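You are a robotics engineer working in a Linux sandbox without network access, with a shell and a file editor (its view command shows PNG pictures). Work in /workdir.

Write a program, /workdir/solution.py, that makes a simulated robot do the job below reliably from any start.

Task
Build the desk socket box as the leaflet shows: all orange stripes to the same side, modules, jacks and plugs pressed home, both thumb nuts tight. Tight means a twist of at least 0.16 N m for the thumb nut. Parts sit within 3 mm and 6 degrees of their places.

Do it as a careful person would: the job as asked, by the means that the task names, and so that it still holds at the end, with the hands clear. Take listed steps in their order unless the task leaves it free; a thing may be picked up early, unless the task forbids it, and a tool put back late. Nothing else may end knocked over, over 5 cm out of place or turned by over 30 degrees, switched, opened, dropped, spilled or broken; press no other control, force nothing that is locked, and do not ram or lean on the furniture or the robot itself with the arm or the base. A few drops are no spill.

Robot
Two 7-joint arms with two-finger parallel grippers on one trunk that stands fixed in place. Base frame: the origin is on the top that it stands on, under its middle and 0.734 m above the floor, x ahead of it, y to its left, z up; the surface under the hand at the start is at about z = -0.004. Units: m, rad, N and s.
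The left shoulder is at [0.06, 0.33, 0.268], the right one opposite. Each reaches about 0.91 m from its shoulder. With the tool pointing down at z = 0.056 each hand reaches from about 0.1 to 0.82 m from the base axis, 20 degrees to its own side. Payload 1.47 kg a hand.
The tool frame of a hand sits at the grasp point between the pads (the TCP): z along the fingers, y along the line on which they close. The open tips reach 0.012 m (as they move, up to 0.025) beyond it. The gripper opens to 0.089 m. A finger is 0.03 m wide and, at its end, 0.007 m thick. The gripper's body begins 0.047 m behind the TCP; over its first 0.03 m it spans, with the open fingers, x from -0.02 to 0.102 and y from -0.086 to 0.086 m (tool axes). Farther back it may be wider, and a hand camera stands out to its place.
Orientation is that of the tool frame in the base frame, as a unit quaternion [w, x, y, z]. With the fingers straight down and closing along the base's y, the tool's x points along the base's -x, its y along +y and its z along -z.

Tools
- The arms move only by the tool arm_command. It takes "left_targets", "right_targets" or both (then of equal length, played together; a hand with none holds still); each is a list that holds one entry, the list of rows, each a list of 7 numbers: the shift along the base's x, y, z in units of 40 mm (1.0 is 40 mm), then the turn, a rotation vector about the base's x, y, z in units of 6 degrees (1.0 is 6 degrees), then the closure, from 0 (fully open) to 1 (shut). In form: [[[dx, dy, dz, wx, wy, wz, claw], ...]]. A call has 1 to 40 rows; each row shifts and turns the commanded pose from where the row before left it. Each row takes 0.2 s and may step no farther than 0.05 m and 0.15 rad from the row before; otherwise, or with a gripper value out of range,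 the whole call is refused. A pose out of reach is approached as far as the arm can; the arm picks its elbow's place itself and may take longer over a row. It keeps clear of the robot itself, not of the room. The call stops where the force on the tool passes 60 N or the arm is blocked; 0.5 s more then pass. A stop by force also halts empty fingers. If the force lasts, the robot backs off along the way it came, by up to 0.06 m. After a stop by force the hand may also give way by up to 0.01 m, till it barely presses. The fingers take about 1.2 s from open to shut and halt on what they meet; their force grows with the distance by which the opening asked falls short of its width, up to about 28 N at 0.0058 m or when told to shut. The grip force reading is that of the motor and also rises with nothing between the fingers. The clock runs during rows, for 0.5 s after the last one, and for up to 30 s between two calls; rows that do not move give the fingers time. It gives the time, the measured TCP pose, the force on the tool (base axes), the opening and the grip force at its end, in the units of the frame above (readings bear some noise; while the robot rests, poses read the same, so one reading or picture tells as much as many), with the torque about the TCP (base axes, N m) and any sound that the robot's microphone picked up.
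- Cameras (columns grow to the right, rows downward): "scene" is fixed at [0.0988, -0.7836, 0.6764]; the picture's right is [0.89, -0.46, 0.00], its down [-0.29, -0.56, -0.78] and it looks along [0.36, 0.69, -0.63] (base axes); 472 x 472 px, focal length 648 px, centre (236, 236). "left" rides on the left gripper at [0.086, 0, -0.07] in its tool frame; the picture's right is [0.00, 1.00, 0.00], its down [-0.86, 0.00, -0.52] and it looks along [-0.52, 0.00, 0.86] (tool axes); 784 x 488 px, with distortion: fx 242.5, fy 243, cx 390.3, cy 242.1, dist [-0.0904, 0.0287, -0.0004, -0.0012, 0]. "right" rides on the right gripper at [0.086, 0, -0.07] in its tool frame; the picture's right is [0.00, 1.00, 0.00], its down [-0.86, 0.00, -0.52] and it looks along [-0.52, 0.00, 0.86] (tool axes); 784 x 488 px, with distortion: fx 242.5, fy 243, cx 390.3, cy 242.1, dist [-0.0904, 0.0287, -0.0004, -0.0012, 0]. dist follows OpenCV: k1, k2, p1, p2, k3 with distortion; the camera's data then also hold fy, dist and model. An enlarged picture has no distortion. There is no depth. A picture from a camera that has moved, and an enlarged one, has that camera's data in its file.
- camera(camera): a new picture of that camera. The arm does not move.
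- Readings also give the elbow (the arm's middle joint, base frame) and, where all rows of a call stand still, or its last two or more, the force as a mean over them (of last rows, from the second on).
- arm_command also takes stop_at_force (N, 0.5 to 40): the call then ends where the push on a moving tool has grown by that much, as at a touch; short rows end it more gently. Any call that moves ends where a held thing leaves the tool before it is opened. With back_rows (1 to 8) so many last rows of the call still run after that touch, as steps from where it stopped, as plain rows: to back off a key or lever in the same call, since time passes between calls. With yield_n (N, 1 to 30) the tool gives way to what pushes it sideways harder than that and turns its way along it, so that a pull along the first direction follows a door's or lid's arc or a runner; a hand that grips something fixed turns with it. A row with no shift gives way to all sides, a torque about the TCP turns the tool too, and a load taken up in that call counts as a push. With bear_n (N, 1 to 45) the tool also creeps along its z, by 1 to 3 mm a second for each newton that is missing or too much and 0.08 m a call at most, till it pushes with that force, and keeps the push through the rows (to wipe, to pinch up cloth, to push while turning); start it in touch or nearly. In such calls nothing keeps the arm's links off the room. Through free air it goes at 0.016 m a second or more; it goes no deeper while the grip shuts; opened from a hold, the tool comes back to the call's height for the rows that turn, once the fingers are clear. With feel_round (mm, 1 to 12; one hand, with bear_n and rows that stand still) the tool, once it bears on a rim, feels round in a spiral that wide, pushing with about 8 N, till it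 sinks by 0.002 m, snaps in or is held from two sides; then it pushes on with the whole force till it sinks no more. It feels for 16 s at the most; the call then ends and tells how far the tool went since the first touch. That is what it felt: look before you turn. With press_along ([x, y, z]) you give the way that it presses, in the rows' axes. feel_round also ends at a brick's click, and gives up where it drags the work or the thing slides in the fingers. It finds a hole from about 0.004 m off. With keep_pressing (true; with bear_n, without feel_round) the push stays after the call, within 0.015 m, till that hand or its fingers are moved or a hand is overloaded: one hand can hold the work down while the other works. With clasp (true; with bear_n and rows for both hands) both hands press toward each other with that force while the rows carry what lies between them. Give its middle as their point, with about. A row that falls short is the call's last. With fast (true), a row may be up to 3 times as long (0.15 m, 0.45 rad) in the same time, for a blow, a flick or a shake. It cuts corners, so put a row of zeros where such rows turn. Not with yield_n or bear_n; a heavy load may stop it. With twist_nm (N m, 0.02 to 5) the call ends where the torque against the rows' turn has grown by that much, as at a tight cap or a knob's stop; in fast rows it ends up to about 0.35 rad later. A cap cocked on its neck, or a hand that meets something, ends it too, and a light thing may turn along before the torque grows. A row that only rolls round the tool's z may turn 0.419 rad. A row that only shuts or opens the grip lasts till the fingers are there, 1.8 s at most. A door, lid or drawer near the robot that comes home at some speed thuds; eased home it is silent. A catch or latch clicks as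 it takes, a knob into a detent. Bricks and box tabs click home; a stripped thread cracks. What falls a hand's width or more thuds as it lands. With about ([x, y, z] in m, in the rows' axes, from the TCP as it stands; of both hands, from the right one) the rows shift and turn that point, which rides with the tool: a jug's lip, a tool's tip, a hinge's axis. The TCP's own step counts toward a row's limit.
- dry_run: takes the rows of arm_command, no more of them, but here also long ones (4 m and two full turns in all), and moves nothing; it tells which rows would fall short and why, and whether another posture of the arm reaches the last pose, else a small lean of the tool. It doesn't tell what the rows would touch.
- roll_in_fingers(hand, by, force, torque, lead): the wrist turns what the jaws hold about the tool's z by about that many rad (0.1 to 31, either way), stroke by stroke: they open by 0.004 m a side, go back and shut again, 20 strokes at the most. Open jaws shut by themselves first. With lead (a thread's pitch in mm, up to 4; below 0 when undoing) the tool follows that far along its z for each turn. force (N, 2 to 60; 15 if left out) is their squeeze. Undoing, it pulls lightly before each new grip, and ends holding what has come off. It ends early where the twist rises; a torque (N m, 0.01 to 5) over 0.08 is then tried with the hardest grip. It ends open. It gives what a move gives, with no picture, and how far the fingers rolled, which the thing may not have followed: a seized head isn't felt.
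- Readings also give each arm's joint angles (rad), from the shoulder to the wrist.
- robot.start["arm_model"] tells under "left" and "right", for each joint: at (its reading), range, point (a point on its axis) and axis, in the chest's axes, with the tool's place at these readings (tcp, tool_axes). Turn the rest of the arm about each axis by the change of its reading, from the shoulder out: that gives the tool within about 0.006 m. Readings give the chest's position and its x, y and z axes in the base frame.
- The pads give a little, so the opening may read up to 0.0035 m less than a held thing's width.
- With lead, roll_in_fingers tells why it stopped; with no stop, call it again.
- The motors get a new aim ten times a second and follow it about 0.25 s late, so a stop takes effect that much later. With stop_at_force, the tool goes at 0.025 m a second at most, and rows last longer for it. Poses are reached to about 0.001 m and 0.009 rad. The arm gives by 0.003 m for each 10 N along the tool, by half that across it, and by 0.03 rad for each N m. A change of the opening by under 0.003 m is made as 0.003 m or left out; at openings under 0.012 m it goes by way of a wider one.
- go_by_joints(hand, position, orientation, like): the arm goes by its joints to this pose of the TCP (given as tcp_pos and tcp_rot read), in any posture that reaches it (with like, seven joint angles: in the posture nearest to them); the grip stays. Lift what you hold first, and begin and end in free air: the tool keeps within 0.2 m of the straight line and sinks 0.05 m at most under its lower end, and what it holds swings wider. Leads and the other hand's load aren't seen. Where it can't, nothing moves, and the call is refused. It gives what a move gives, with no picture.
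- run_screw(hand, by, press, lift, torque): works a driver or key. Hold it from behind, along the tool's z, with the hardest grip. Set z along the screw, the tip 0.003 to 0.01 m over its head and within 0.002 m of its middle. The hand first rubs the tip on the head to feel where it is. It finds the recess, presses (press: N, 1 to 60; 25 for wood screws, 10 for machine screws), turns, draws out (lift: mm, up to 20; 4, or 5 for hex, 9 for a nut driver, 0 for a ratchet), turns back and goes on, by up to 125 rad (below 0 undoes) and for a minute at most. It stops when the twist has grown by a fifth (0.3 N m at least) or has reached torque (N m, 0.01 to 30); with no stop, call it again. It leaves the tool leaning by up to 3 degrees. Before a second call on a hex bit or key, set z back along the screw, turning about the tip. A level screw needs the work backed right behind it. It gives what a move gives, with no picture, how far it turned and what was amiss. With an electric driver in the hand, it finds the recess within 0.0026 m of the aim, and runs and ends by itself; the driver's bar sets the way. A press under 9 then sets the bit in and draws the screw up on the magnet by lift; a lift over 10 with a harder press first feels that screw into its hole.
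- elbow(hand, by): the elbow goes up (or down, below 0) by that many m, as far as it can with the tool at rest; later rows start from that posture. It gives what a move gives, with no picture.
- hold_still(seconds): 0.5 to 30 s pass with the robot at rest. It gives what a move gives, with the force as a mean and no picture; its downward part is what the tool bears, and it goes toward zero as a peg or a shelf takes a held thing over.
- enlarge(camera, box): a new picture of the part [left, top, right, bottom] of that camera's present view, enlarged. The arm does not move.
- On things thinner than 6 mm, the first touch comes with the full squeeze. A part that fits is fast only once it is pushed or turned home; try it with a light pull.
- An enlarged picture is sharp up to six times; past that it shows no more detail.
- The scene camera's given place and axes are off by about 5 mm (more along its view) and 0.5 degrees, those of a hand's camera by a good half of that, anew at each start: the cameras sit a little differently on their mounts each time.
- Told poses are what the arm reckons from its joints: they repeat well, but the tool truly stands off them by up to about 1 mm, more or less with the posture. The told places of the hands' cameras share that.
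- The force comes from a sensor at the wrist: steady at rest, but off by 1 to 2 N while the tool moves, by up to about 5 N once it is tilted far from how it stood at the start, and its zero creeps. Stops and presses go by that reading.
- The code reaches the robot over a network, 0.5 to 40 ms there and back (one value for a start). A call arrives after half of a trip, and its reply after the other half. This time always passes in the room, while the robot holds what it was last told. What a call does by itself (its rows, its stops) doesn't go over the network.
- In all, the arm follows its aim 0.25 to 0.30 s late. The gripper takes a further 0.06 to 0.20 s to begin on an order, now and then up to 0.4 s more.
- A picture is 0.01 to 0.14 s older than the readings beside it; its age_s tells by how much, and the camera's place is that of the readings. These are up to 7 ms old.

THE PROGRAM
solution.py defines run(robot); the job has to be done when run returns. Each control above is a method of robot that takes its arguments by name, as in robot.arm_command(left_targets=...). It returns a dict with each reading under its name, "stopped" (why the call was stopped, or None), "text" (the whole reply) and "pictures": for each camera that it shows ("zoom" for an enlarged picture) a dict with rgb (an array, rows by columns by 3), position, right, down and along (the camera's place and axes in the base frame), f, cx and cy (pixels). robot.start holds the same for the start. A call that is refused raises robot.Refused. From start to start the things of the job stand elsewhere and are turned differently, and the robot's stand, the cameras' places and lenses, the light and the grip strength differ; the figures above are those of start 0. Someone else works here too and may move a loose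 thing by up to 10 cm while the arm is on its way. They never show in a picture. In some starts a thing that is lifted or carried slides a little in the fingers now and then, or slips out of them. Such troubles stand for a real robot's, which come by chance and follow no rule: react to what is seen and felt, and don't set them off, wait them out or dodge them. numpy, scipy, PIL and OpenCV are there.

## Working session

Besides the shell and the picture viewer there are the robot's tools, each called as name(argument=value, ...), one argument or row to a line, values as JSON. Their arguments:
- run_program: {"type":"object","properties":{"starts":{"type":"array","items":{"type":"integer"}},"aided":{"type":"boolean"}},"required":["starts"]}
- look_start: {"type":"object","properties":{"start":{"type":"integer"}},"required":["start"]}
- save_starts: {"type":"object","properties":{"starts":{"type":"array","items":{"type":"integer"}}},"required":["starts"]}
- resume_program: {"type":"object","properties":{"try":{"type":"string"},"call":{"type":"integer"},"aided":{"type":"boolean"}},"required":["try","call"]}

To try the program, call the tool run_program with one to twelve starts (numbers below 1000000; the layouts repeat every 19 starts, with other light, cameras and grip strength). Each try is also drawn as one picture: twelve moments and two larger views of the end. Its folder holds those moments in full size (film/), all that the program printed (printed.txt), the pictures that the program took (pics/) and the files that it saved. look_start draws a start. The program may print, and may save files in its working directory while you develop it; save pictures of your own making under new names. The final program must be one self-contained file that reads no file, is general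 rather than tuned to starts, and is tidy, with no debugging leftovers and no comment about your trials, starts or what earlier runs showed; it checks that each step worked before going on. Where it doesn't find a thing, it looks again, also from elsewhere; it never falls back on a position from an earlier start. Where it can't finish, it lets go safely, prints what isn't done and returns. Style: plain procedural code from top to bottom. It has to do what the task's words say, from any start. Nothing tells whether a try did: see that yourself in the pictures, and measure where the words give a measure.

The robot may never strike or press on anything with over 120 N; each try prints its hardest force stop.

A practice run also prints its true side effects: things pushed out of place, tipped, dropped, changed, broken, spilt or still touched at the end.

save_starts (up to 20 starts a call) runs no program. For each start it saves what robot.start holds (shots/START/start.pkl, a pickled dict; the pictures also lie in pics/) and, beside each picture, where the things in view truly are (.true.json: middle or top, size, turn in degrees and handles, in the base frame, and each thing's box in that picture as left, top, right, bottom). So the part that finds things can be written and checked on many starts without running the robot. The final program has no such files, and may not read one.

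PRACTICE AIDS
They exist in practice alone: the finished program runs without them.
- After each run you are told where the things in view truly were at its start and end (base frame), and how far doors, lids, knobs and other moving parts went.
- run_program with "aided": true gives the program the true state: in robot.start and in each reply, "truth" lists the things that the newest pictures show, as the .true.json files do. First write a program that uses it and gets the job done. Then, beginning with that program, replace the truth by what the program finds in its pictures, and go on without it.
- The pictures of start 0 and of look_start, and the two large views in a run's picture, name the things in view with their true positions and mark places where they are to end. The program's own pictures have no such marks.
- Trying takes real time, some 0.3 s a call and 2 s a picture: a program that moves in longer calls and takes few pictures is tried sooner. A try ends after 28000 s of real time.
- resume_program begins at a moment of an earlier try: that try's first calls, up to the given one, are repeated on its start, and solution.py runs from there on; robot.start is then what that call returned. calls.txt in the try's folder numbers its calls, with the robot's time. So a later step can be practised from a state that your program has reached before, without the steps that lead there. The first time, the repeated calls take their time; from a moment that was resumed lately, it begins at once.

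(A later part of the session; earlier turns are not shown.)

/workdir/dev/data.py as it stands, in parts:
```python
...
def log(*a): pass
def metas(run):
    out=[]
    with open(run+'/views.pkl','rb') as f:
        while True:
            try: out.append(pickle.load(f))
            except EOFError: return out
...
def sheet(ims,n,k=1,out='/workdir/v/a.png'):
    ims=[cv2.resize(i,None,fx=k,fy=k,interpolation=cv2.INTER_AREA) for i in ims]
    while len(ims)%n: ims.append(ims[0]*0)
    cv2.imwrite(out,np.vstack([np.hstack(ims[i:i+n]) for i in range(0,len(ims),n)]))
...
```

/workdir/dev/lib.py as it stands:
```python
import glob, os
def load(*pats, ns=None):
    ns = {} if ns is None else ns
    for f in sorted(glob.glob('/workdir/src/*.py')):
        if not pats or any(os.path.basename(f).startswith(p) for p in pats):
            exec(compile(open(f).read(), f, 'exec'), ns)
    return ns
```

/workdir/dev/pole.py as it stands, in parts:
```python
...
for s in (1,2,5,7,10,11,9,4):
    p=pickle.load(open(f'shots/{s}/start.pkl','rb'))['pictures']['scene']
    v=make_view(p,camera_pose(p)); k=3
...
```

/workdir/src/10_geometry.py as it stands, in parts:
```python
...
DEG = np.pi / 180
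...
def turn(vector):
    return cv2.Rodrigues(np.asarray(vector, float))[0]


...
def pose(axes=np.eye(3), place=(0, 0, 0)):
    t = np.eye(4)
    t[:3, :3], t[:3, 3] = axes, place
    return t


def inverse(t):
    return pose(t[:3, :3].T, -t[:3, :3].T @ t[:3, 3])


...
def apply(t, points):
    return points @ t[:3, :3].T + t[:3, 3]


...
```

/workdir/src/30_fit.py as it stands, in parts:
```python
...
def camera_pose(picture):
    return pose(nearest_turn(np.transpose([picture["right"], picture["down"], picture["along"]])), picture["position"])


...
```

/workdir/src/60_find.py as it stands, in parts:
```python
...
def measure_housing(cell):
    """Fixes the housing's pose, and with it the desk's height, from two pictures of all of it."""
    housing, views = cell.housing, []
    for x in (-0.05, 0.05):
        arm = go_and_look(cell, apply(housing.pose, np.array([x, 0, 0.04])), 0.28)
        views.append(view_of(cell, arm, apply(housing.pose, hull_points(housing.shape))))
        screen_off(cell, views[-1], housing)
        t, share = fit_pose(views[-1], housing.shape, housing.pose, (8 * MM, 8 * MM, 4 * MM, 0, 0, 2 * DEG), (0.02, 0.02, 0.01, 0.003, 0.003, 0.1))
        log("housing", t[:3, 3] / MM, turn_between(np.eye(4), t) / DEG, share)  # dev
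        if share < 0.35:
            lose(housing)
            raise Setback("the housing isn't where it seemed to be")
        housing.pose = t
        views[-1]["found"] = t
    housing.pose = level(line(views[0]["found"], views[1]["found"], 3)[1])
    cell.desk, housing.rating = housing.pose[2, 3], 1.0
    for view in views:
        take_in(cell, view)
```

run_program(
  starts=[1,2,4,6,7,13,15,16,17,18],
  aided=true,
)

```text
start 1: the program ran to its end; ended at 57 s after 37 calls; force stops 0; side effects: none; picture: runs/013_start1/film.png
truly, at the start (base frame, m): socket housing middle [0.335, -0.025, 0.026], turned -101.0 degrees; end cap middle [0.086, -0.188, 0.019], turned -5.0 degrees; end cap middle [0.161, -0.197, 0.019], turned -3.0 degrees; switch module middle [0.293, 0.284, 0.017], turned 110.0 degrees; socket module middle [0.204, 0.065, 0.015], turned -52.0 degrees; socket module middle [0.372, 0.437, 0.015], turned -97.0 degrees; charging module middle [0.556, 0.492, 0.015], turned 1.0 degrees; data module middle [0.368, 0.245, 0.015], turned 2.0 degrees; phone module middle [0.455, 0.218, 0.015], turned -120.0 degrees; network jack middle [0.597, 0.283, 0.007], turned 143.0 degrees; network jack middle [0.503, 0.375, 0.007], turned 51.0 degrees; network jack middle [0.125, 0.004, 0.007], turned -27.0 degrees; network jack middle [0.503, 0.138, 0.007], turned -63.0 degrees; tablet charger middle [0.429, -0.076, 0.012], turned -165.0 degrees; power adaptor middle [0.277, -0.294, 0.014], turned 64.0 degrees; stick light middle [0.384, -0.334, 0.038], turned -92.0 degrees
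truly, at the end (base frame, m): socket housing middle [0.335, -0.025, 0.026], turned -101.0 degrees; end cap middle [0.086, -0.188, 0.019], turned -5.0 degrees; end cap middle [0.161, -0.197, 0.019], turned -3.0 degrees; switch module middle [0.293, 0.284, 0.017], turned 110.0 degrees; socket module middle [0.204, 0.065, 0.015], turned -52.0 degrees; socket module middle [0.372, 0.437, 0.015], turned -97.0 degrees; charging module middle [0.556, 0.492, 0.015], turned 1.0 degrees; data module middle [0.368, 0.245, 0.015], turned 2.0 degrees; phone module middle [0.455, 0.218, 0.015], turned -120.0 degrees; network jack middle [0.597, 0.283, 0.007], turned 143.0 degrees; network jack middle [0.503, 0.375, 0.007], turned 51.0 degrees; network jack middle [0.125, 0.004, 0.007], turned -27.0 degrees; network jack middle [0.503, 0.138, 0.007], turned -63.0 degrees; tablet charger middle [0.429, -0.076, 0.012], turned -165.0 degrees; power adaptor middle [0.277, -0.294, 0.014], turned 64.0 degrees; stick light middle [0.384, -0.334, 0.038], turned -92.0 degrees
missing [] cpu 24

start 2: the program ran to its end; ended at 141 s after 93 calls; force stops 0; side effects: none; picture: runs/013_start2/film.png
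truly, at the start (base frame, m): socket housing middle [0.328, -0.137, 0.018], turned -91.0 degrees; end cap middle [0.352, -0.448, 0.011], turned 10.0 degrees; end cap middle [0.238, -0.452, 0.011], turned 74.0 degrees; switch module middle [0.582, 0.188, 0.009], turned 153.0 degrees; socket module middle [0.425, -0.214, 0.007], turned -104.0 degrees; socket module middle [0.38, 0.114, 0.007], turned 114.0 degrees; charging module middle [0.159, 0.193, 0.007], turned -56.0 degrees; data module middle [0.192, 0.06, 0.007], turned -180.0 degrees; phone module middle [0.271, 0.273, 0.007], turned -134.0 degrees; network jack middle [0.38, 0.191, 0.0], turned -111.0 degrees; network jack middle [0.294, 0.183, 0.0], turned -156.0 degrees; network jack middle [0.434, 0.05, 0.0], turned -127.0 degrees; network jack middle [0.399, -0.016, 0.0], turned -90.0 degrees; tablet charger middle [0.448, -0.073, 0.004], turned -80.0 degrees; power adaptor middle [0.187, -0.164, 0.006], turned 113.0 degrees; stick light middle [0.503, -0.487, 0.03], turned -66.0 degrees
truly, at the end (base frame, m): socket housing middle [0.328, -0.137, 0.018], turned -91.0 degrees; end cap middle [0.352, -0.448, 0.011], turned 10.0 degrees; end cap middle [0.238, -0.452, 0.011], turned 74.0 degrees; switch module middle [0.582, 0.188, 0.009], turned 153.0 degrees; socket module middle [0.425, -0.214, 0.007], turned -104.0 degrees; socket module middle [0.38, 0.114, 0.007], turned 114.0 degrees; charging module middle [0.159, 0.193, 0.007], turned -56.0 degrees; data module middle [0.192, 0.06, 0.007], turned -180.0 degrees; phone module middle [0.271, 0.273, 0.007], turned -134.0 degrees; network jack middle [0.38, 0.191, 0.0], turned -111.0 degrees; network jack middle [0.294, 0.183, 0.0], turned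 -156.0 degrees; network jack middle [0.434, 0.05, 0.0], turned -127.0 degrees; network jack middle [0.399, -0.016, 0.0], turned -90.0 degrees; tablet charger middle [0.448, -0.073, 0.004], turned -80.0 degrees; power adaptor middle [0.187, -0.164, 0.006], turned 113.0 degrees; stick light middle [0.503, -0.487, 0.03], turned -66.0 degrees
missing [] cpu 44

start 4: the program ran to its end; ended at 145 s after 81 calls; force stops 0; side effects: none; picture: runs/013_start4/film.png
truly, at the start (base frame, m): socket housing middle [0.362, 0.027, 0.025], turned -100.0 degrees; end cap middle [0.21, -0.07, 0.018], turned 156.0 degrees; end cap middle [0.253, -0.337, 0.018], turned -56.0 degrees; switch module middle [0.437, 0.26, 0.016], turned 150.0 degrees; socket module middle [0.651, 0.37, 0.014], turned 136.0 degrees; socket module middle [0.201, 0.392, 0.014], turned 115.0 degrees; charging module middle [0.249, 0.109, 0.014], turned -88.0 degrees; data module middle [0.576, 0.288, 0.014], turned 23.0 degrees; phone module middle [0.335, 0.447, 0.014], turned 121.0 degrees; network jack middle [0.428, 0.36, 0.007], turned 136.0 degrees; network jack middle [0.357, 0.332, 0.007], turned -5.0 degrees; network jack middle [0.424, -0.08, 0.007], turned 162.0 degrees; network jack middle [0.471, -0.029, 0.007], turned -7.0 degrees; tablet charger middle [0.191, -0.227, 0.011], turned -17.0 degrees; power adaptor middle [0.472, -0.141, 0.013], turned 157.0 degrees; stick light middle [0.405, -0.364, 0.037], turned -102.0 degrees
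truly, at the end (base frame, m): socket housing middle [0.362, 0.027, 0.025], turned -100.0 degrees; end cap middle [0.21, -0.07, 0.018], turned 156.0 degrees; end cap middle [0.253, -0.337, 0.018], turned -56.0 degrees; switch module middle [0.437, 0.26, 0.016], turned 150.0 degrees; socket module middle [0.651, 0.37, 0.014], turned 136.0 degrees; socket module middle [0.201, 0.392, 0.014], turned 115.0 degrees; charging module middle [0.249, 0.109, 0.014], turned -88.0 degrees; data module middle [0.576, 0.288, 0.014], turned 23.0 degrees; phone module middle [0.335, 0.447, 0.014], turned 121.0 degrees; network jack middle [0.428, 0.36, 0.007], turned 136.0 degrees; network jack middle [0.357, 0.332, 0.007], turned -5.0 degrees; network jack middle [0.424, -0.08, 0.007], turned 162.0 degrees; network jack middle [0.471, -0.029, 0.007], turned -7.0 degrees; tablet charger middle [0.191, -0.227, 0.011], turned -17.0 degrees; power adaptor middle [0.472, -0.141, 0.013], turned 157.0 degrees; stick light middle [0.405, -0.364, 0.037], turned -102.0 degrees
missing ['data module'] cpu 46

start 6: the program ran to its end; ended at 133 s after 68 calls; force stops 0; side effects: none; picture: runs/013_start6/film.png
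truly, at the start (base frame, m): socket housing middle [0.296, -0.101, 0.02], turned 83.0 degrees; end cap middle [0.534, -0.407, 0.013], turned 4.0 degrees; end cap middle [0.303, -0.362, 0.013], turned 33.0 degrees; switch module middle [0.32, 0.28, 0.011], turned -5.0 degrees; socket module middle [0.3, 0.348, 0.009], turned 83.0 degrees; socket module middle [0.395, 0.18, 0.009], turned 141.0 degrees; charging module middle [0.404, 0.004, 0.009], turned 60.0 degrees; data module middle [0.629, 0.207, 0.009], turned -121.0 degrees; phone module middle [0.472, 0.097, 0.009], turned -80.0 degrees; network jack middle [0.195, 0.185, 0.002], turned -91.0 degrees; network jack middle [0.482, 0.229, 0.002], turned 98.0 degrees; network jack middle [0.168, -0.018, 0.002], turned 79.0 degrees; network jack middle [0.161, 0.078, 0.002], turned 57.0 degrees; tablet charger middle [0.208, -0.403, 0.006], turned 94.0 degrees; power adaptor middle [0.432, -0.096, 0.008], turned -58.0 degrees; stick light middle [0.394, -0.423, 0.032], turned -100.0 degrees
truly, at the end (base frame, m): socket housing middle [0.296, -0.101, 0.02], turned 83.0 degrees; end cap middle [0.534, -0.407, 0.013], turned 4.0 degrees; end cap middle [0.303, -0.362, 0.013], turned 33.0 degrees; switch module middle [0.32, 0.28, 0.011], turned -5.0 degrees; socket module middle [0.3, 0.348, 0.009], turned 83.0 degrees; socket module middle [0.395, 0.18, 0.009], turned 141.0 degrees; charging module middle [0.404, 0.004, 0.009], turned 60.0 degrees; data module middle [0.629, 0.207, 0.009], turned -121.0 degrees; phone module middle [0.472, 0.097, 0.009], turned -80.0 degrees; network jack middle [0.195, 0.185, 0.002], turned -91.0 degrees; network jack middle [0.482, 0.229, 0.002], turned 98.0 degrees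; network jack middle [0.168, -0.018, 0.002], turned 79.0 degrees; network jack middle [0.161, 0.078, 0.002], turned 57.0 degrees; tablet charger middle [0.208, -0.403, 0.006], turned 94.0 degrees; power adaptor middle [0.432, -0.096, 0.008], turned -58.0 degrees; stick light middle [0.394, -0.423, 0.032], turned -100.0 degrees
missing ['charger', 'stick light'] cpu 54

start 7: the program ran to its end; ended at 137 s after 79 calls; force stops 0; side effects: none; picture: runs/013_start7/film.png
truly, at the start (base frame, m): socket housing middle [0.265, -0.114, 0.019], turned -96.0 degrees; end cap middle [0.227, -0.369, 0.012], turned -34.0 degrees; end cap middle [0.107, -0.12, 0.012], turned 166.0 degrees; switch module middle [0.499, 0.305, 0.01], turned -25.0 degrees; socket module middle [0.405, 0.024, 0.008], turned -52.0 degrees; socket module middle [0.104, -0.009, 0.008], turned -12.0 degrees; charging module middle [0.37, 0.219, 0.008], turned 110.0 degrees; data module middle [0.513, 0.154, 0.008], turned 6.0 degrees; phone module middle [0.237, 0.254, 0.008], turned 115.0 degrees; network jack middle [0.452, 0.126, 0.001], turned 7.0 degrees; network jack middle [0.155, -0.167, 0.001], turned -46.0 degrees; network jack middle [0.399, -0.102, 0.001], turned -130.0 degrees; network jack middle [0.397, -0.159, 0.001], turned 154.0 degrees; tablet charger middle [0.342, -0.275, 0.005], turned -80.0 degrees; power adaptor middle [0.237, -0.585, 0.007], turned -115.0 degrees; stick light middle [0.322, -0.494, 0.031], turned -105.0 degrees
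truly, at the end (base frame, m): socket housing middle [0.265, -0.114, 0.019], turned -96.0 degrees; end cap middle [0.227, -0.369, 0.012], turned -34.0 degrees; end cap middle [0.107, -0.12, 0.012], turned 166.0 degrees; switch module middle [0.499, 0.305, 0.01], turned -25.0 degrees; socket module middle [0.405, 0.024, 0.008], turned -52.0 degrees; socket module middle [0.104, -0.009, 0.008], turned -12.0 degrees; charging module middle [0.37, 0.219, 0.008], turned 110.0 degrees; data module middle [0.513, 0.154, 0.008], turned 6.0 degrees; phone module middle [0.237, 0.254, 0.008], turned 115.0 degrees; network jack middle [0.452, 0.126, 0.001], turned 7.0 degrees; network jack middle [0.155, -0.167, 0.001], turned -46.0 degrees; network jack middle [0.399, -0.102, 0.001], turned -130.0 degrees; network jack middle [0.397, -0.159, 0.001], turned 154.0 degrees; tablet charger middle [0.342, -0.275, 0.005], turned -80.0 degrees; power adaptor middle [0.237, -0.585, 0.007], turned -115.0 degrees; stick light middle [0.322, -0.494, 0.031], turned -105.0 degrees
missing ['red jack'] cpu 53

start 13: the program ran to its end; ended at 55 s after 35 calls; force stops 0; side effects: none; picture: runs/013_start13/film.png
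truly, at the start (base frame, m): socket housing middle [0.321, -0.001, 0.023], turned -85.0 degrees; end cap middle [0.306, -0.243, 0.016], turned 166.0 degrees; end cap middle [0.44, -0.457, 0.016], turned -90.0 degrees; switch module middle [0.128, 0.108, 0.014], turned -37.0 degrees; socket module middle [0.43, 0.35, 0.012], turned -137.0 degrees; socket module middle [0.248, 0.316, 0.012], turned 53.0 degrees; charging module middle [0.567, 0.342, 0.012], turned 116.0 degrees; data module middle [0.33, 0.388, 0.012], turned 171.0 degrees; phone module middle [0.246, 0.468, 0.012], turned 158.0 degrees; network jack middle [0.215, 0.246, 0.004], turned -69.0 degrees; network jack middle [0.315, 0.285, 0.004], turned -165.0 degrees; network jack middle [0.36, 0.24, 0.004], turned -70.0 degrees; tablet charger middle [0.101, -0.141, 0.009], turned 42.0 degrees; power adaptor middle [0.4, -0.122, 0.014], turned -25.0 degrees; stick light middle [0.463, -0.36, 0.035], turned -80.0 degrees; thumb nut middle [0.195, -0.189, 0.003], turned 145.0 degrees
truly, at the end (base frame, m): socket housing middle [0.321, -0.001, 0.023], turned -85.0 degrees; end cap middle [0.306, -0.243, 0.016], turned 166.0 degrees; end cap middle [0.44, -0.457, 0.016], turned -90.0 degrees; switch module middle [0.128, 0.108, 0.014], turned -37.0 degrees; socket module middle [0.43, 0.35, 0.012], turned -137.0 degrees; socket module middle [0.248, 0.316, 0.012], turned 53.0 degrees; charging module middle [0.567, 0.342, 0.012], turned 116.0 degrees; data module middle [0.33, 0.388, 0.012], turned 171.0 degrees; phone module middle [0.246, 0.468, 0.012], turned 158.0 degrees; network jack middle [0.215, 0.246, 0.004], turned -69.0 degrees; network jack middle [0.315, 0.285, 0.004], turned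 -165.0 degrees; network jack middle [0.166, 0.031, 0.004], turned -133.0 degrees; network jack middle [0.36, 0.24, 0.004], turned -70.0 degrees; tablet charger middle [0.101, -0.141, 0.009], turned 42.0 degrees; power adaptor middle [0.4, -0.122, 0.014], turned -25.0 degrees; stick light middle [0.463, -0.36, 0.035], turned -80.0 degrees
missing [] cpu 29

start 15: the program ran to its end; ended at 152 s after 100 calls; force stops 1, the hardest at 72 N; side effects: none; picture: runs/013_start15/film.png
truly, at the start (base frame, m): socket housing middle [0.354, -0.03, 0.021], turned 102.0 degrees; end cap middle [0.362, -0.341, 0.014], turned -162.0 degrees; end cap middle [0.554, -0.332, 0.014], turned 18.0 degrees; switch module middle [0.429, 0.494, 0.012], turned 172.0 degrees; socket module middle [0.359, 0.293, 0.01], turned -157.0 degrees; socket module middle [0.441, 0.0, 0.01], turned 119.0 degrees; charging module middle [0.445, 0.111, 0.01], turned -66.0 degrees; data module middle [0.541, 0.286, 0.01], turned 59.0 degrees; phone module middle [0.227, 0.327, 0.01], turned 86.0 degrees; network jack middle [0.359, 0.221, 0.003], turned 30.0 degrees; network jack middle [0.153, 0.195, 0.003], turned 101.0 degrees; network jack middle [0.492, -0.064, 0.003], turned 46.0 degrees; network jack middle [0.481, 0.223, 0.003], turned 139.0 degrees; tablet charger middle [0.199, -0.309, 0.007], turned -19.0 degrees; power adaptor middle [0.261, -0.514, 0.009], turned 25.0 degrees; stick light middle [0.489, -0.381, 0.033], turned -83.0 degrees
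truly, at the end (base frame, m): socket housing middle [0.354, -0.03, 0.021], turned 102.0 degrees; end cap middle [0.362, -0.341, 0.014], turned -162.0 degrees; end cap middle [0.554, -0.332, 0.014], turned 18.0 degrees; switch module middle [0.429, 0.494, 0.012], turned 172.0 degrees; socket module middle [0.359, 0.293, 0.01], turned -157.0 degrees; socket module middle [0.441, 0.0, 0.01], turned 119.0 degrees; charging module middle [0.445, 0.111, 0.01], turned -66.0 degrees; data module middle [0.541, 0.286, 0.01], turned 59.0 degrees; phone module middle [0.227, 0.327, 0.01], turned 86.0 degrees; network jack middle [0.359, 0.221, 0.003], turned 30.0 degrees; network jack middle [0.153, 0.195, 0.003], turned 101.0 degrees; network jack middle [0.492, -0.064, 0.003], turned 46.0 degrees; network jack middle [0.481, 0.223, 0.003], turned 139.0 degrees; tablet charger middle [0.199, -0.309, 0.007], turned -19.0 degrees; power adaptor middle [0.261, -0.514, 0.009], turned 25.0 degrees; stick light middle [0.489, -0.381, 0.033], turned -83.0 degrees
missing [] cpu 47

start 16: the program ran to its end; ended at 120 s after 67 calls; force stops 7, the hardest at 150 N; side effects: none; picture: runs/013_start16/film.png
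truly, at the start (base frame, m): socket housing middle [0.315, -0.078, 0.026], turned -75.0 degrees; end cap middle [0.399, -0.468, 0.019], turned -53.0 degrees; end cap middle [0.368, -0.372, 0.019], turned -30.0 degrees; switch module middle [0.391, 0.407, 0.017], turned -44.0 degrees; socket module middle [0.484, 0.208, 0.015], turned 82.0 degrees; socket module middle [0.105, -0.073, 0.015], turned -143.0 degrees; charging module middle [0.394, 0.075, 0.015], turned -64.0 degrees; data module middle [0.159, 0.138, 0.015], turned 69.0 degrees; phone module middle [0.176, -0.017, 0.015], turned -16.0 degrees; network jack middle [0.14, -0.254, 0.007], turned -47.0 degrees; network jack middle [0.237, 0.241, 0.007], turned 162.0 degrees; network jack middle [0.422, -0.151, 0.007], turned 165.0 degrees; network jack middle [0.349, 0.245, 0.007], turned -24.0 degrees; tablet charger middle [0.175, -0.139, 0.012], turned 102.0 degrees; power adaptor middle [0.304, -0.555, 0.014], turned 71.0 degrees; stick light middle [0.493, -0.405, 0.038], turned -77.0 degrees
truly, at the end (base frame, m): socket housing middle [0.315, -0.078, 0.026], turned -75.0 degrees; end cap middle [0.399, -0.468, 0.019], turned -53.0 degrees; end cap middle [0.368, -0.372, 0.019], turned -30.0 degrees; switch module middle [0.391, 0.407, 0.017], turned -44.0 degrees; socket module middle [0.484, 0.208, 0.015], turned 82.0 degrees; socket module middle [0.105, -0.073, 0.015], turned -143.0 degrees; charging module middle [0.394, 0.075, 0.015], turned -64.0 degrees; data module middle [0.159, 0.138, 0.015], turned 69.0 degrees; phone module middle [0.176, -0.017, 0.015], turned -16.0 degrees; network jack middle [0.14, -0.254, 0.007], turned -47.0 degrees; network jack middle [0.237, 0.241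, 0.007], turned 162.0 degrees; network jack middle [0.422, -0.151, 0.007], turned 165.0 degrees; network jack middle [0.349, 0.245, 0.007], turned -24.0 degrees; tablet charger middle [0.175, -0.139, 0.012], turned 102.0 degrees; power adaptor middle [0.304, -0.555, 0.014], turned 71.0 degrees; stick light middle [0.493, -0.405, 0.038], turned -77.0 degrees
missing ['data module', 'yellow jack'] cpu 40

start 17: the program ran to its end; ended at 101 s after 69 calls; force stops 0; side effects: none; picture: runs/013_start17/film.png
truly, at the start (base frame, m): socket housing middle [0.299, 0.056, 0.019], turned -102.0 degrees; end cap middle [0.205, 0.187, 0.012], turned -103.0 degrees; end cap middle [0.26, -0.191, 0.012], turned -113.0 degrees; switch module middle [0.494, 0.351, 0.009], turned -108.0 degrees; socket module middle [0.115, 0.179, 0.008], turned 141.0 degrees; socket module middle [0.399, 0.369, 0.008], turned -24.0 degrees; charging module middle [0.192, 0.419, 0.008], turned -87.0 degrees; data module middle [0.457, 0.478, 0.008], turned 61.0 degrees; phone module middle [0.438, 0.2, 0.008], turned -8.0 degrees; network jack middle [0.382, 0.291, 0.0], turned -127.0 degrees; network jack middle [0.348, 0.394, 0.0], turned -63.0 degrees; network jack middle [0.384, -0.085, 0.0], turned 8.0 degrees; network jack middle [0.569, 0.27, 0.0], turned 166.0 degrees; tablet charger middle [0.117, -0.147, 0.005], turned -149.0 degrees; power adaptor middle [0.413, -0.344, 0.007], turned -176.0 degrees; stick light middle [0.315, -0.302, 0.03], turned -104.0 degrees
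truly, at the end (base frame, m): socket housing middle [0.299, 0.056, 0.019], turned -102.0 degrees; end cap middle [0.205, 0.187, 0.012], turned -103.0 degrees; end cap middle [0.26, -0.191, 0.012], turned -113.0 degrees; switch module middle [0.494, 0.351, 0.009], turned -108.0 degrees; socket module middle [0.115, 0.179, 0.008], turned 141.0 degrees; socket module middle [0.399, 0.369, 0.008], turned -24.0 degrees; charging module middle [0.192, 0.419, 0.008], turned -87.0 degrees; data module middle [0.457, 0.478, 0.008], turned 61.0 degrees; phone module middle [0.438, 0.2, 0.008], turned -8.0 degrees; network jack middle [0.382, 0.291, 0.0], turned -127.0 degrees; network jack middle [0.348, 0.394, 0.0], turned -63.0 degrees; network jack middle [0.384, -0.085, 0.0], turned 8.0 degrees; network jack middle [0.569, 0.27, 0.0], turned 166.0 degrees; tablet charger middle [0.117, -0.147, 0.005], turned -149.0 degrees; power adaptor middle [0.413, -0.344, 0.007], turned -176.0 degrees; stick light middle [0.315, -0.302, 0.03], turned -104.0 degrees
missing ['data module'] cpu 33

start 18: the program ran to its end; ended at 56 s after 37 calls; force stops 0; side effects: none; picture: runs/013_start18/film.png
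truly, at the start (base frame, m): socket housing middle [0.357, -0.16, 0.022], turned -87.0 degrees; end cap middle [0.265, -0.466, 0.015], turned -25.0 degrees; end cap middle [0.258, -0.242, 0.015], turned -68.0 degrees; switch module middle [0.344, 0.243, 0.012], turned 17.0 degrees; socket module middle [0.48, -0.098, 0.011], turned 57.0 degrees; socket module middle [0.301, 0.157, 0.011], turned -76.0 degrees; charging module middle [0.243, 0.242, 0.011], turned 165.0 degrees; data module middle [0.436, 0.407, 0.011], turned 58.0 degrees; phone module middle [0.138, 0.078, 0.011], turned -168.0 degrees; network jack middle [0.462, 0.1, 0.003], turned 110.0 degrees; network jack middle [0.48, 0.214, 0.003], turned 87.0 degrees; network jack middle [0.466, -0.002, 0.003], turned 171.0 degrees; network jack middle [0.225, -0.107, 0.003], turned -150.0 degrees; tablet charger middle [0.662, -0.398, 0.008], turned -133.0 degrees; power adaptor middle [0.453, -0.171, 0.01], turned 33.0 degrees; stick light middle [0.501, -0.466, 0.033], turned -83.0 degrees
truly, at the end (base frame, m): socket housing middle [0.357, -0.16, 0.022], turned -87.0 degrees; end cap middle [0.265, -0.466, 0.015], turned -25.0 degrees; end cap middle [0.258, -0.242, 0.015], turned -68.0 degrees; switch module middle [0.344, 0.243, 0.012], turned 17.0 degrees; socket module middle [0.48, -0.098, 0.011], turned 57.0 degrees; socket module middle [0.301, 0.157, 0.011], turned -76.0 degrees; charging module middle [0.243, 0.242, 0.011], turned 165.0 degrees; data module middle [0.436, 0.407, 0.011], turned 58.0 degrees; phone module middle [0.138, 0.078, 0.011], turned -168.0 degrees; network jack middle [0.462, 0.1, 0.003], turned 110.0 degrees; network jack middle [0.48, 0.214, 0.003], turned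 87.0 degrees; network jack middle [0.466, -0.002, 0.003], turned 171.0 degrees; network jack middle [0.225, -0.107, 0.003], turned -150.0 degrees; tablet charger middle [0.662, -0.398, 0.008], turned -133.0 degrees; power adaptor middle [0.453, -0.171, 0.01], turned 33.0 degrees; stick light middle [0.501, -0.466, 0.033], turned -83.0 degrees
missing [] cpu 15
```

```bash
cd /workdir && for s in 16 15; do echo == $s; grep -vE "blob|check|picture|STATE" runs/013_start$s/log.txt | cut -c1-210 | grep -B7 -m2 -E "stopped|force" | head -24; done; grep -h "refused" runs/013_*/log.txt | cut -c1-200 | head; grep -h "calibrated" runs/013_*/log.txt | awk '{printf "%s ", $NF}'; grep -h "travel" runs/013_*/log.txt | awk '$NF>0.1' | wc -l;  grep -h "travel" runs/013_*/log.txt | wc -l
```

```text
== 16
  41.1 search ['red socket module', 'data module', 'phone module', 'yellow jack', 'charger', 'stick light'] [0.557 0.045 0.014]
  47.9 travel left 2 level 0.2968 planned [ 0.531  0.324  0.     1.428 -0.     1.39   0.88 ] off 0.01
  47.9 search ['red socket module', 'data module', 'phone module', 'yellow jack', 'charger', 'stick light'] [ 0.203 -0.045  0.014]
  58.6 travel left 2 level 0.2968 planned [ 1.222 -0.275  0.     2.127  0.     1.289  0.873] off 0.0441
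  58.6 search ['data module', 'yellow jack', 'stick light'] [ 0.439 -0.165  0.014]
  63.8 travel left 2 level 0.2968 planned [ 0.917  0.528  0.     1.125 -0.     1.488 -0.13 ] off 0.04
  63.8 search ['data module', 'yellow jack', 'stick light'] [ 0.498 -0.555  0.014]
  67.1   >> stops so far: 1, the hardest at 93 N | stopped (left hand): the force on the tool passed its limit at 93 N (the readings are from after the stop); the commanded pose is now the measured one
  67.1 the left arm didn't arrive: stopped (left hand): the force on the tool passed its limit at 93 N (the readings are from after the stop); the commanded pose is now the measured one
== 15
 135.7 found no clear way for the right arm
 135.7 search ['data module'] [0.38  0.015 0.009]
 138.2 travel right 2 level 0.2926 planned [ 0.828 -0.012  0.     1.869 -0.     1.285  2.574] off 0.016
 138.2 search ['data module'] [ 0.469 -0.165  0.009]
 141.7 travel right 2 level 0.2926 planned [ 0.396 -0.123  0.     1.99  -0.     1.274  1.792] off 0.0394
 141.7 search ['data module'] [0.617 0.345 0.009]
 147.9 travel right 3 level 0.3 planned [-1.081 -0.475  0.     2.285 -0.     1.332  1.537] off 0.0152
 150.1   >> stops so far: 1, the hardest at 72 N | stopped (left hand): the force on the tool passed its limit at 72 N (the readings are from after the stop); the commanded pose is now the measured one
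 150.1 the left arm didn't arrive: stopped (left hand): the force on the tool passed its limit at 72 N (the readings are from after the stop); the commanded pose is now the measured one
 124.4 refused it found no way there; nothing moved
 125.9 refused it found no way there; nothing moved
 126.8 refused it found no way there; nothing moved
 127.7 refused it found no way there; nothing moved
 128.7 refused it found no way there; nothing moved
 129.6 refused it found no way there; nothing moved
 130.3 refused it found no way there; nothing moved
 131.1 refused it found no way there; nothing moved
 131.9 refused it found no way there; nothing moved
 132.8 refused it found no way there; nothing moved
0.9725 1.0 1.0 0.9545 0.892 0.9422 1.0 0.983 0.9602 1.0 1.0 0.9367 0.9602 0.9773 0.9317 0.9886 0.9294 0.9587 0.9829 0.8962 4
172
```

```bash
cd /workdir && grep -E "long leaflet" runs/013_start16/log.txt runs/013_start15/log.txt | cut -c6-80 | tr '\n' ' '; grep -A14 "63.8 search" runs/013_start16/log.txt | grep -vE "blob|check"| cut -c1-150; sed -n 30,44p runs/013_start16/calls.txt | cut -c1-260; grep -l refused runs/013_*/log.txt; python3 - <<'E'
import pickle,glob,numpy as np
np.set_printoptions(suppress=True,precision=3)
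for f in sorted(glob.glob('runs/013_*/state/*.pkl')):
    d=pickle.load(open(f,'rb')); t=d['things'][1]; print(f[5:16],round(t['rating'],2),t['pose'][:3,3],np.degrees(np.arctan2(t['pose'][1,0],t['pose'][0,0])).round(), round(d['desk'],4))
E
```

```text
013_start16/log.txt:  21.2   long leaflet 0.5229 013_start16/log.txt:  24.8   long leaflet 0.0 013_start16/log.txt:  24.8   long leaflet 0.0 013_start16/log.txt:  28.3   long leaflet 0.5183 013_start16/log.txt:  35.1   long leaflet 0.6174 013_start15/log.txt:  22.3   long leaflet 0.8453   63.8 search ['data module', 'yellow jack', 'stick light'] [ 0.498 -0.555  0.014]
  67.1   >> stops so far: 1, the hardest at 93 N | stopped (left hand): the force on the tool passed its limit at 93 N (the readings are from after th
  67.1 the left arm didn't arrive: stopped (left hand): the force on the tool passed its limit at 93 N (the readings are from after the stop); the com
  68.2   >> stops so far: 2, the hardest at 93 N | stopped (left hand): the force on the tool passed its limit at 60 N (the readings are from after th
  68.2 the left arm didn't arrive: stopped (left hand): the force on the tool passed its limit at 60 N (the readings are from after the stop); the com
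  69.3   >> stops so far: 3, the hardest at 93 N | stopped (left hand): the force on the tool passed its limit at 78 N (the readings are from after th
  69.3 the left arm didn't arrive: stopped (left hand): the force on the tool passed its limit at 78 N (the readings are from after the stop); the com
  69.3 search ['data module', 'yellow jack', 'stick light'] [ 0.469 -0.195  0.014]
  70.5   >> stops so far: 4, the hardest at 93 N | stopped (left hand): the force on the tool passed its limit at 74 N (the readings are from after th
  70.5 the left arm didn't arrive: stopped (left hand): the force on the tool passed its limit at 74 N (the readings are from after the stop); the com
  72.0   >> stops so far: 4, the hardest at 93 N
  73.5   >> stops so far: 4, the hardest at 93 N
  73.5 travel left 3 level 0.3 planned [-1.08  -0.474  0.     2.284  0.     1.332  1.015] off 0.0237
  75.8   >> stops so far: 4, the hardest at 93 N
  78.0   >> stops so far: 4, the hardest at 93 N
30 41.1 s enlarge
31 47.9 s go_by_joints
32 48.0 s enlarge
33 58.6 s go_by_joints
34 58.7 s enlarge
35 63.8 s go_by_joints
36 63.8 s enlarge
37 67.1 s go_by_joints
38 68.2 s go_by_joints
39 69.3 s go_by_joints
40 70.5 s go_by_joints
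41 72.0 s go_by_joints
42 73.5 s go_by_joints
43 75.8 s go_by_joints
44 78.0 s go_by_joints
runs/013_start15/log.txt
runs/013_start17/log.txt
runs/013_start2/log.txt
runs/013_start4/log.txt
runs/013_start7/log.txt
013_start1/ 0.81 [ 0.519 -0.051 -0.001] -103.0 -0.0014
013_start13 0.62 [ 0.515  0.017 -0.003] -84.0 -0.0034
013_start15 0.85 [ 0.541 -0.034 -0.006] -79.0 -0.0062
013_start16 0.62 [ 0.503 -0.068 -0.001] -76.0 -0.001
013_start17 0.78 [ 0.481  0.029 -0.009] -103.0 -0.0088
013_start18 0.67 [ 0.542 -0.106 -0.006] -83.0 -0.0056
013_start2/ 0.62 [ 0.515 -0.085 -0.009] -91.0 -0.0086
013_start4/ 0.69 [ 0.548  0.101 -0.002] -99.0 -0.0019
013_start6/ 0.78 [ 0.523 -0.105 -0.006] -95.0 -0.0062
013_start7/ 0.78 [ 0.457 -0.138 -0.008] -96.0 -0.0089
```

View /workdir/runs/013_start16/film.png

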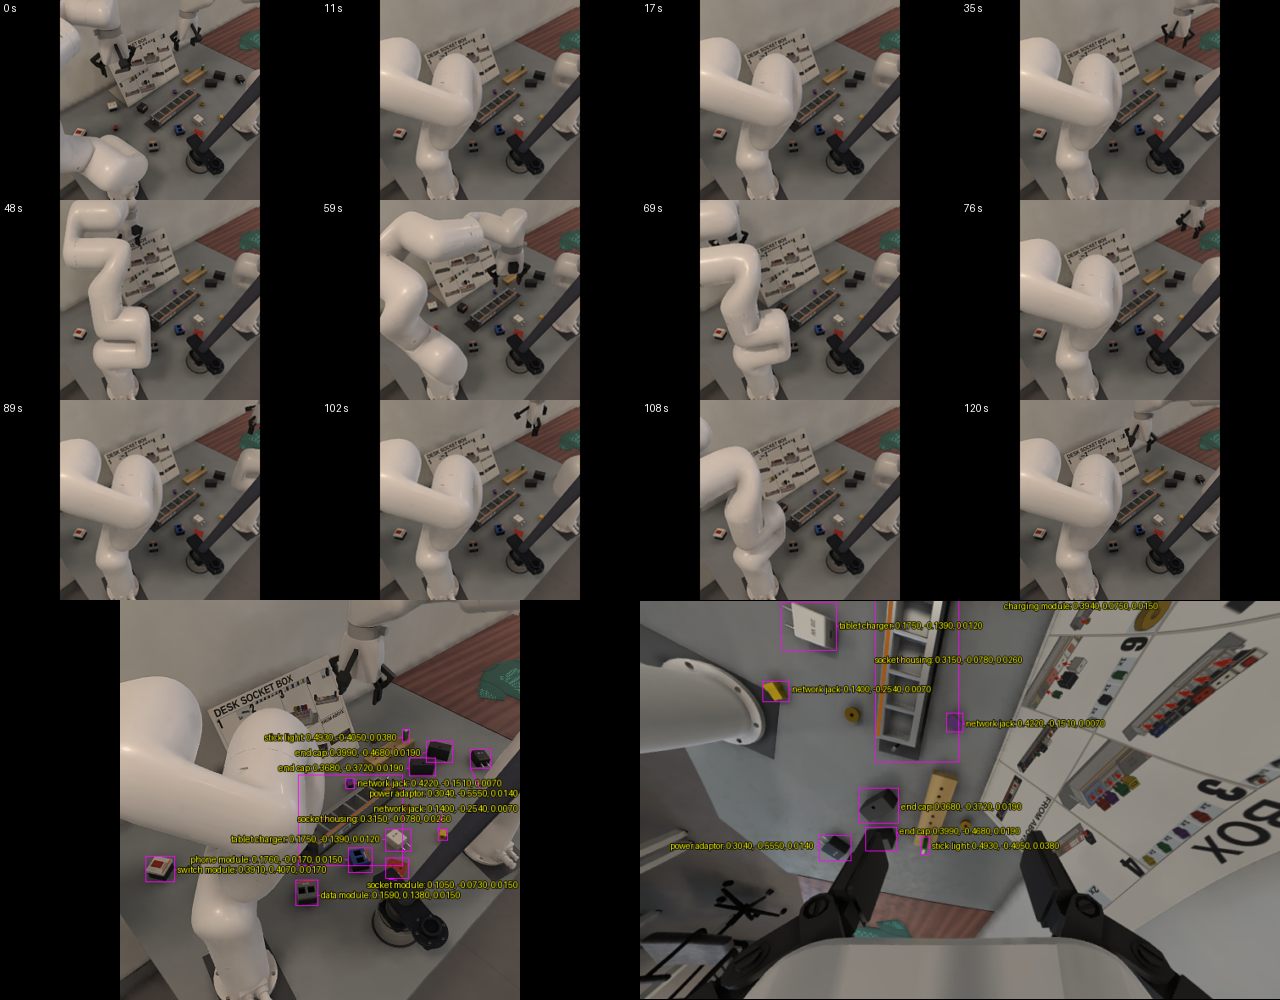

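```bash
cd /workdir && cat > /tmp/t.py <<'E'
exec(open('/workdir/dev/data.py').read())
import json
for s,tt in ((16,63.8),(15,141.7)):
    run=f'runs/013_start{s}'; M=metas(run); d=pickle.load(open(glob.glob(run+'/state/*.pkl')[0],'rb')); L=d['things'][1]['pose']
    print(s,'leaflet',L[:3,3], 'top ends',apply(L,np.array([[-.212,0,.297],[.212,0,.297]])))
    for m in M:
        if m['t']>tt-1 and m['t']<tt+25: print(m['t'],m['hand'],m['tool'][:3,3],m['q'])
    print(open(run+'/log.txt').read().split('\n')[-12:-4])
E
python3 /tmp/t.py | cut -c1-900; ls runs/013_start16/film runs/013_start15/film | tr '\n' ' '
```

```text
16 leaflet [ 0.503 -0.068 -0.001] top ends [[ 0.573  0.169  0.268]
 [ 0.677 -0.242  0.268]]
63.8 left [ 0.436 -0.161  0.297] [ 0.892  0.534  0.04   1.117 -0.023  1.491 -0.117]
78.0 right [ 0.471 -0.202  0.291] [ 0.279 -0.166  0.019  2.037  0.002  1.269 -1.794]
80.9 right [ 0.326 -0.049  0.291] [ 0.799 -0.312  0.01   2.176  0.003  1.276 -1.983]
85.8 right [ 0.552 -0.379  0.292] [ 0.038  0.054 -0.14   1.794  0.007  1.295 -1.154]
[' 115.6 travel left 2 level 0.3 planned [-1.08  -0.475  0.     2.285  0.     1.332 -0.033] off 0.0098', ' 118.0   >> stops so far: 7, the hardest at 150 N', ' 119.6   >> stops so far: 7, the hardest at 150 N', ' 119.6 travel right 3 level 0.2918 planned [ 0.392 -0.224  0.     2.094 -0.     1.272 -1.702] off 0.0125', ' 119.6   picture 23 right', ' 119.6   check purple jack 0.8299', ' 119.6   check end cap 0.8677', ' 119.6   check thumb nut 0.6864']
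15 leaflet [ 0.541 -0.034 -0.006] top ends [[ 0.625  0.198  0.263]
 [ 0.704 -0.219  0.263]]
141.7 right [ 0.469 -0.16   0.292] [ 0.435 -0.124 -0.038  1.991 -0.002  1.272  1.798]
152.1 left [0.621 0.348 0.294] [-0.052  0.291  0.023  1.48  -0.003  1.372 -2.473]
[' 152.1   blob black [128.  88.] adaptor 0.1958', ' 152.1   blob black [184. 284.] end cap 0.254', ' 152.1   blob black [284.  20.] None 0.0', ' 152.1   blob black [228.  20.] None 0.0', ' 152.1   blob black [388. 152.] data module 0.8561', ' 152.1   blob black [344. 180.] data module 0.2192', ' 152.1   blob black [652. 268.] white socket module 0.116', ' 152.1   blob black [244. 140.] data module 0.132']
runs/013_start15/film: 00_0s.png 01_13s.png 02_24s.png 03_38s.png 04_49s.png 05_62s.png 06_84s.png 07_97s.png 08_109s.png 09_124s.png 10_138s.png 11_152s.png  runs/013_start16/film: 00_0s.png 01_11s.png 02_17s.png 03_35s.png 04_48s.png 05_59s.png 06_69s.png 07_76s.png 08_89s.png 09_102s.png 10_108s.png 11_120s.png 
```

```bash
cd /workdir && cat > /tmp/t.py <<'E'
exec(open('/workdir/dev/data.py').read())
ims=[]
for s in (1,2,4,6,7,13,15,16,17,18):
    run=f'runs/013_start{s}'; d=pickle.load(open(glob.glob(run+'/state/*.pkl')[0],'rb')); L=d['things'][1]['pose']; L=L@pose(turn(X*25*DEG))
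    st=pickle.load(open(f'shots/{s}/start.pkl','rb'))
    p=st['pictures']['right']; K=np.array([[p['f'],0,p['cx']],[0,p['fy'],p['cy']],[0,0,1]]); im=np.ascontiguousarray(p['rgb'][...,::-1]); C=inverse(camera_pose(p))
    for k,col in ((0,(255,255,255)),(.15,(0,0,255)),(.2,(0,255,0)),(.25,(255,0,0))):
        P=apply(C@L,np.array([[x,k,0] for x in np.arange(-.3,.8,.02)])); P=P[P[:,2]>.1]
        for q in cv2.projectPoints(P,np.zeros(3),np.zeros(3),K,np.array(p['dist']))[0][:,0]:
            if np.abs(q).max()<2000: cv2.circle(im,tuple(q.astype(int)),2,col,-1)
    cv2.putText(im,str(s),(110,40),0,1,(0,255,255),2); ims.append(im[::-1,::-1][60:,100:-100])
sheet(ims,4,.62)
E
python3 /tmp/t.py
```

```text
(no output)
```

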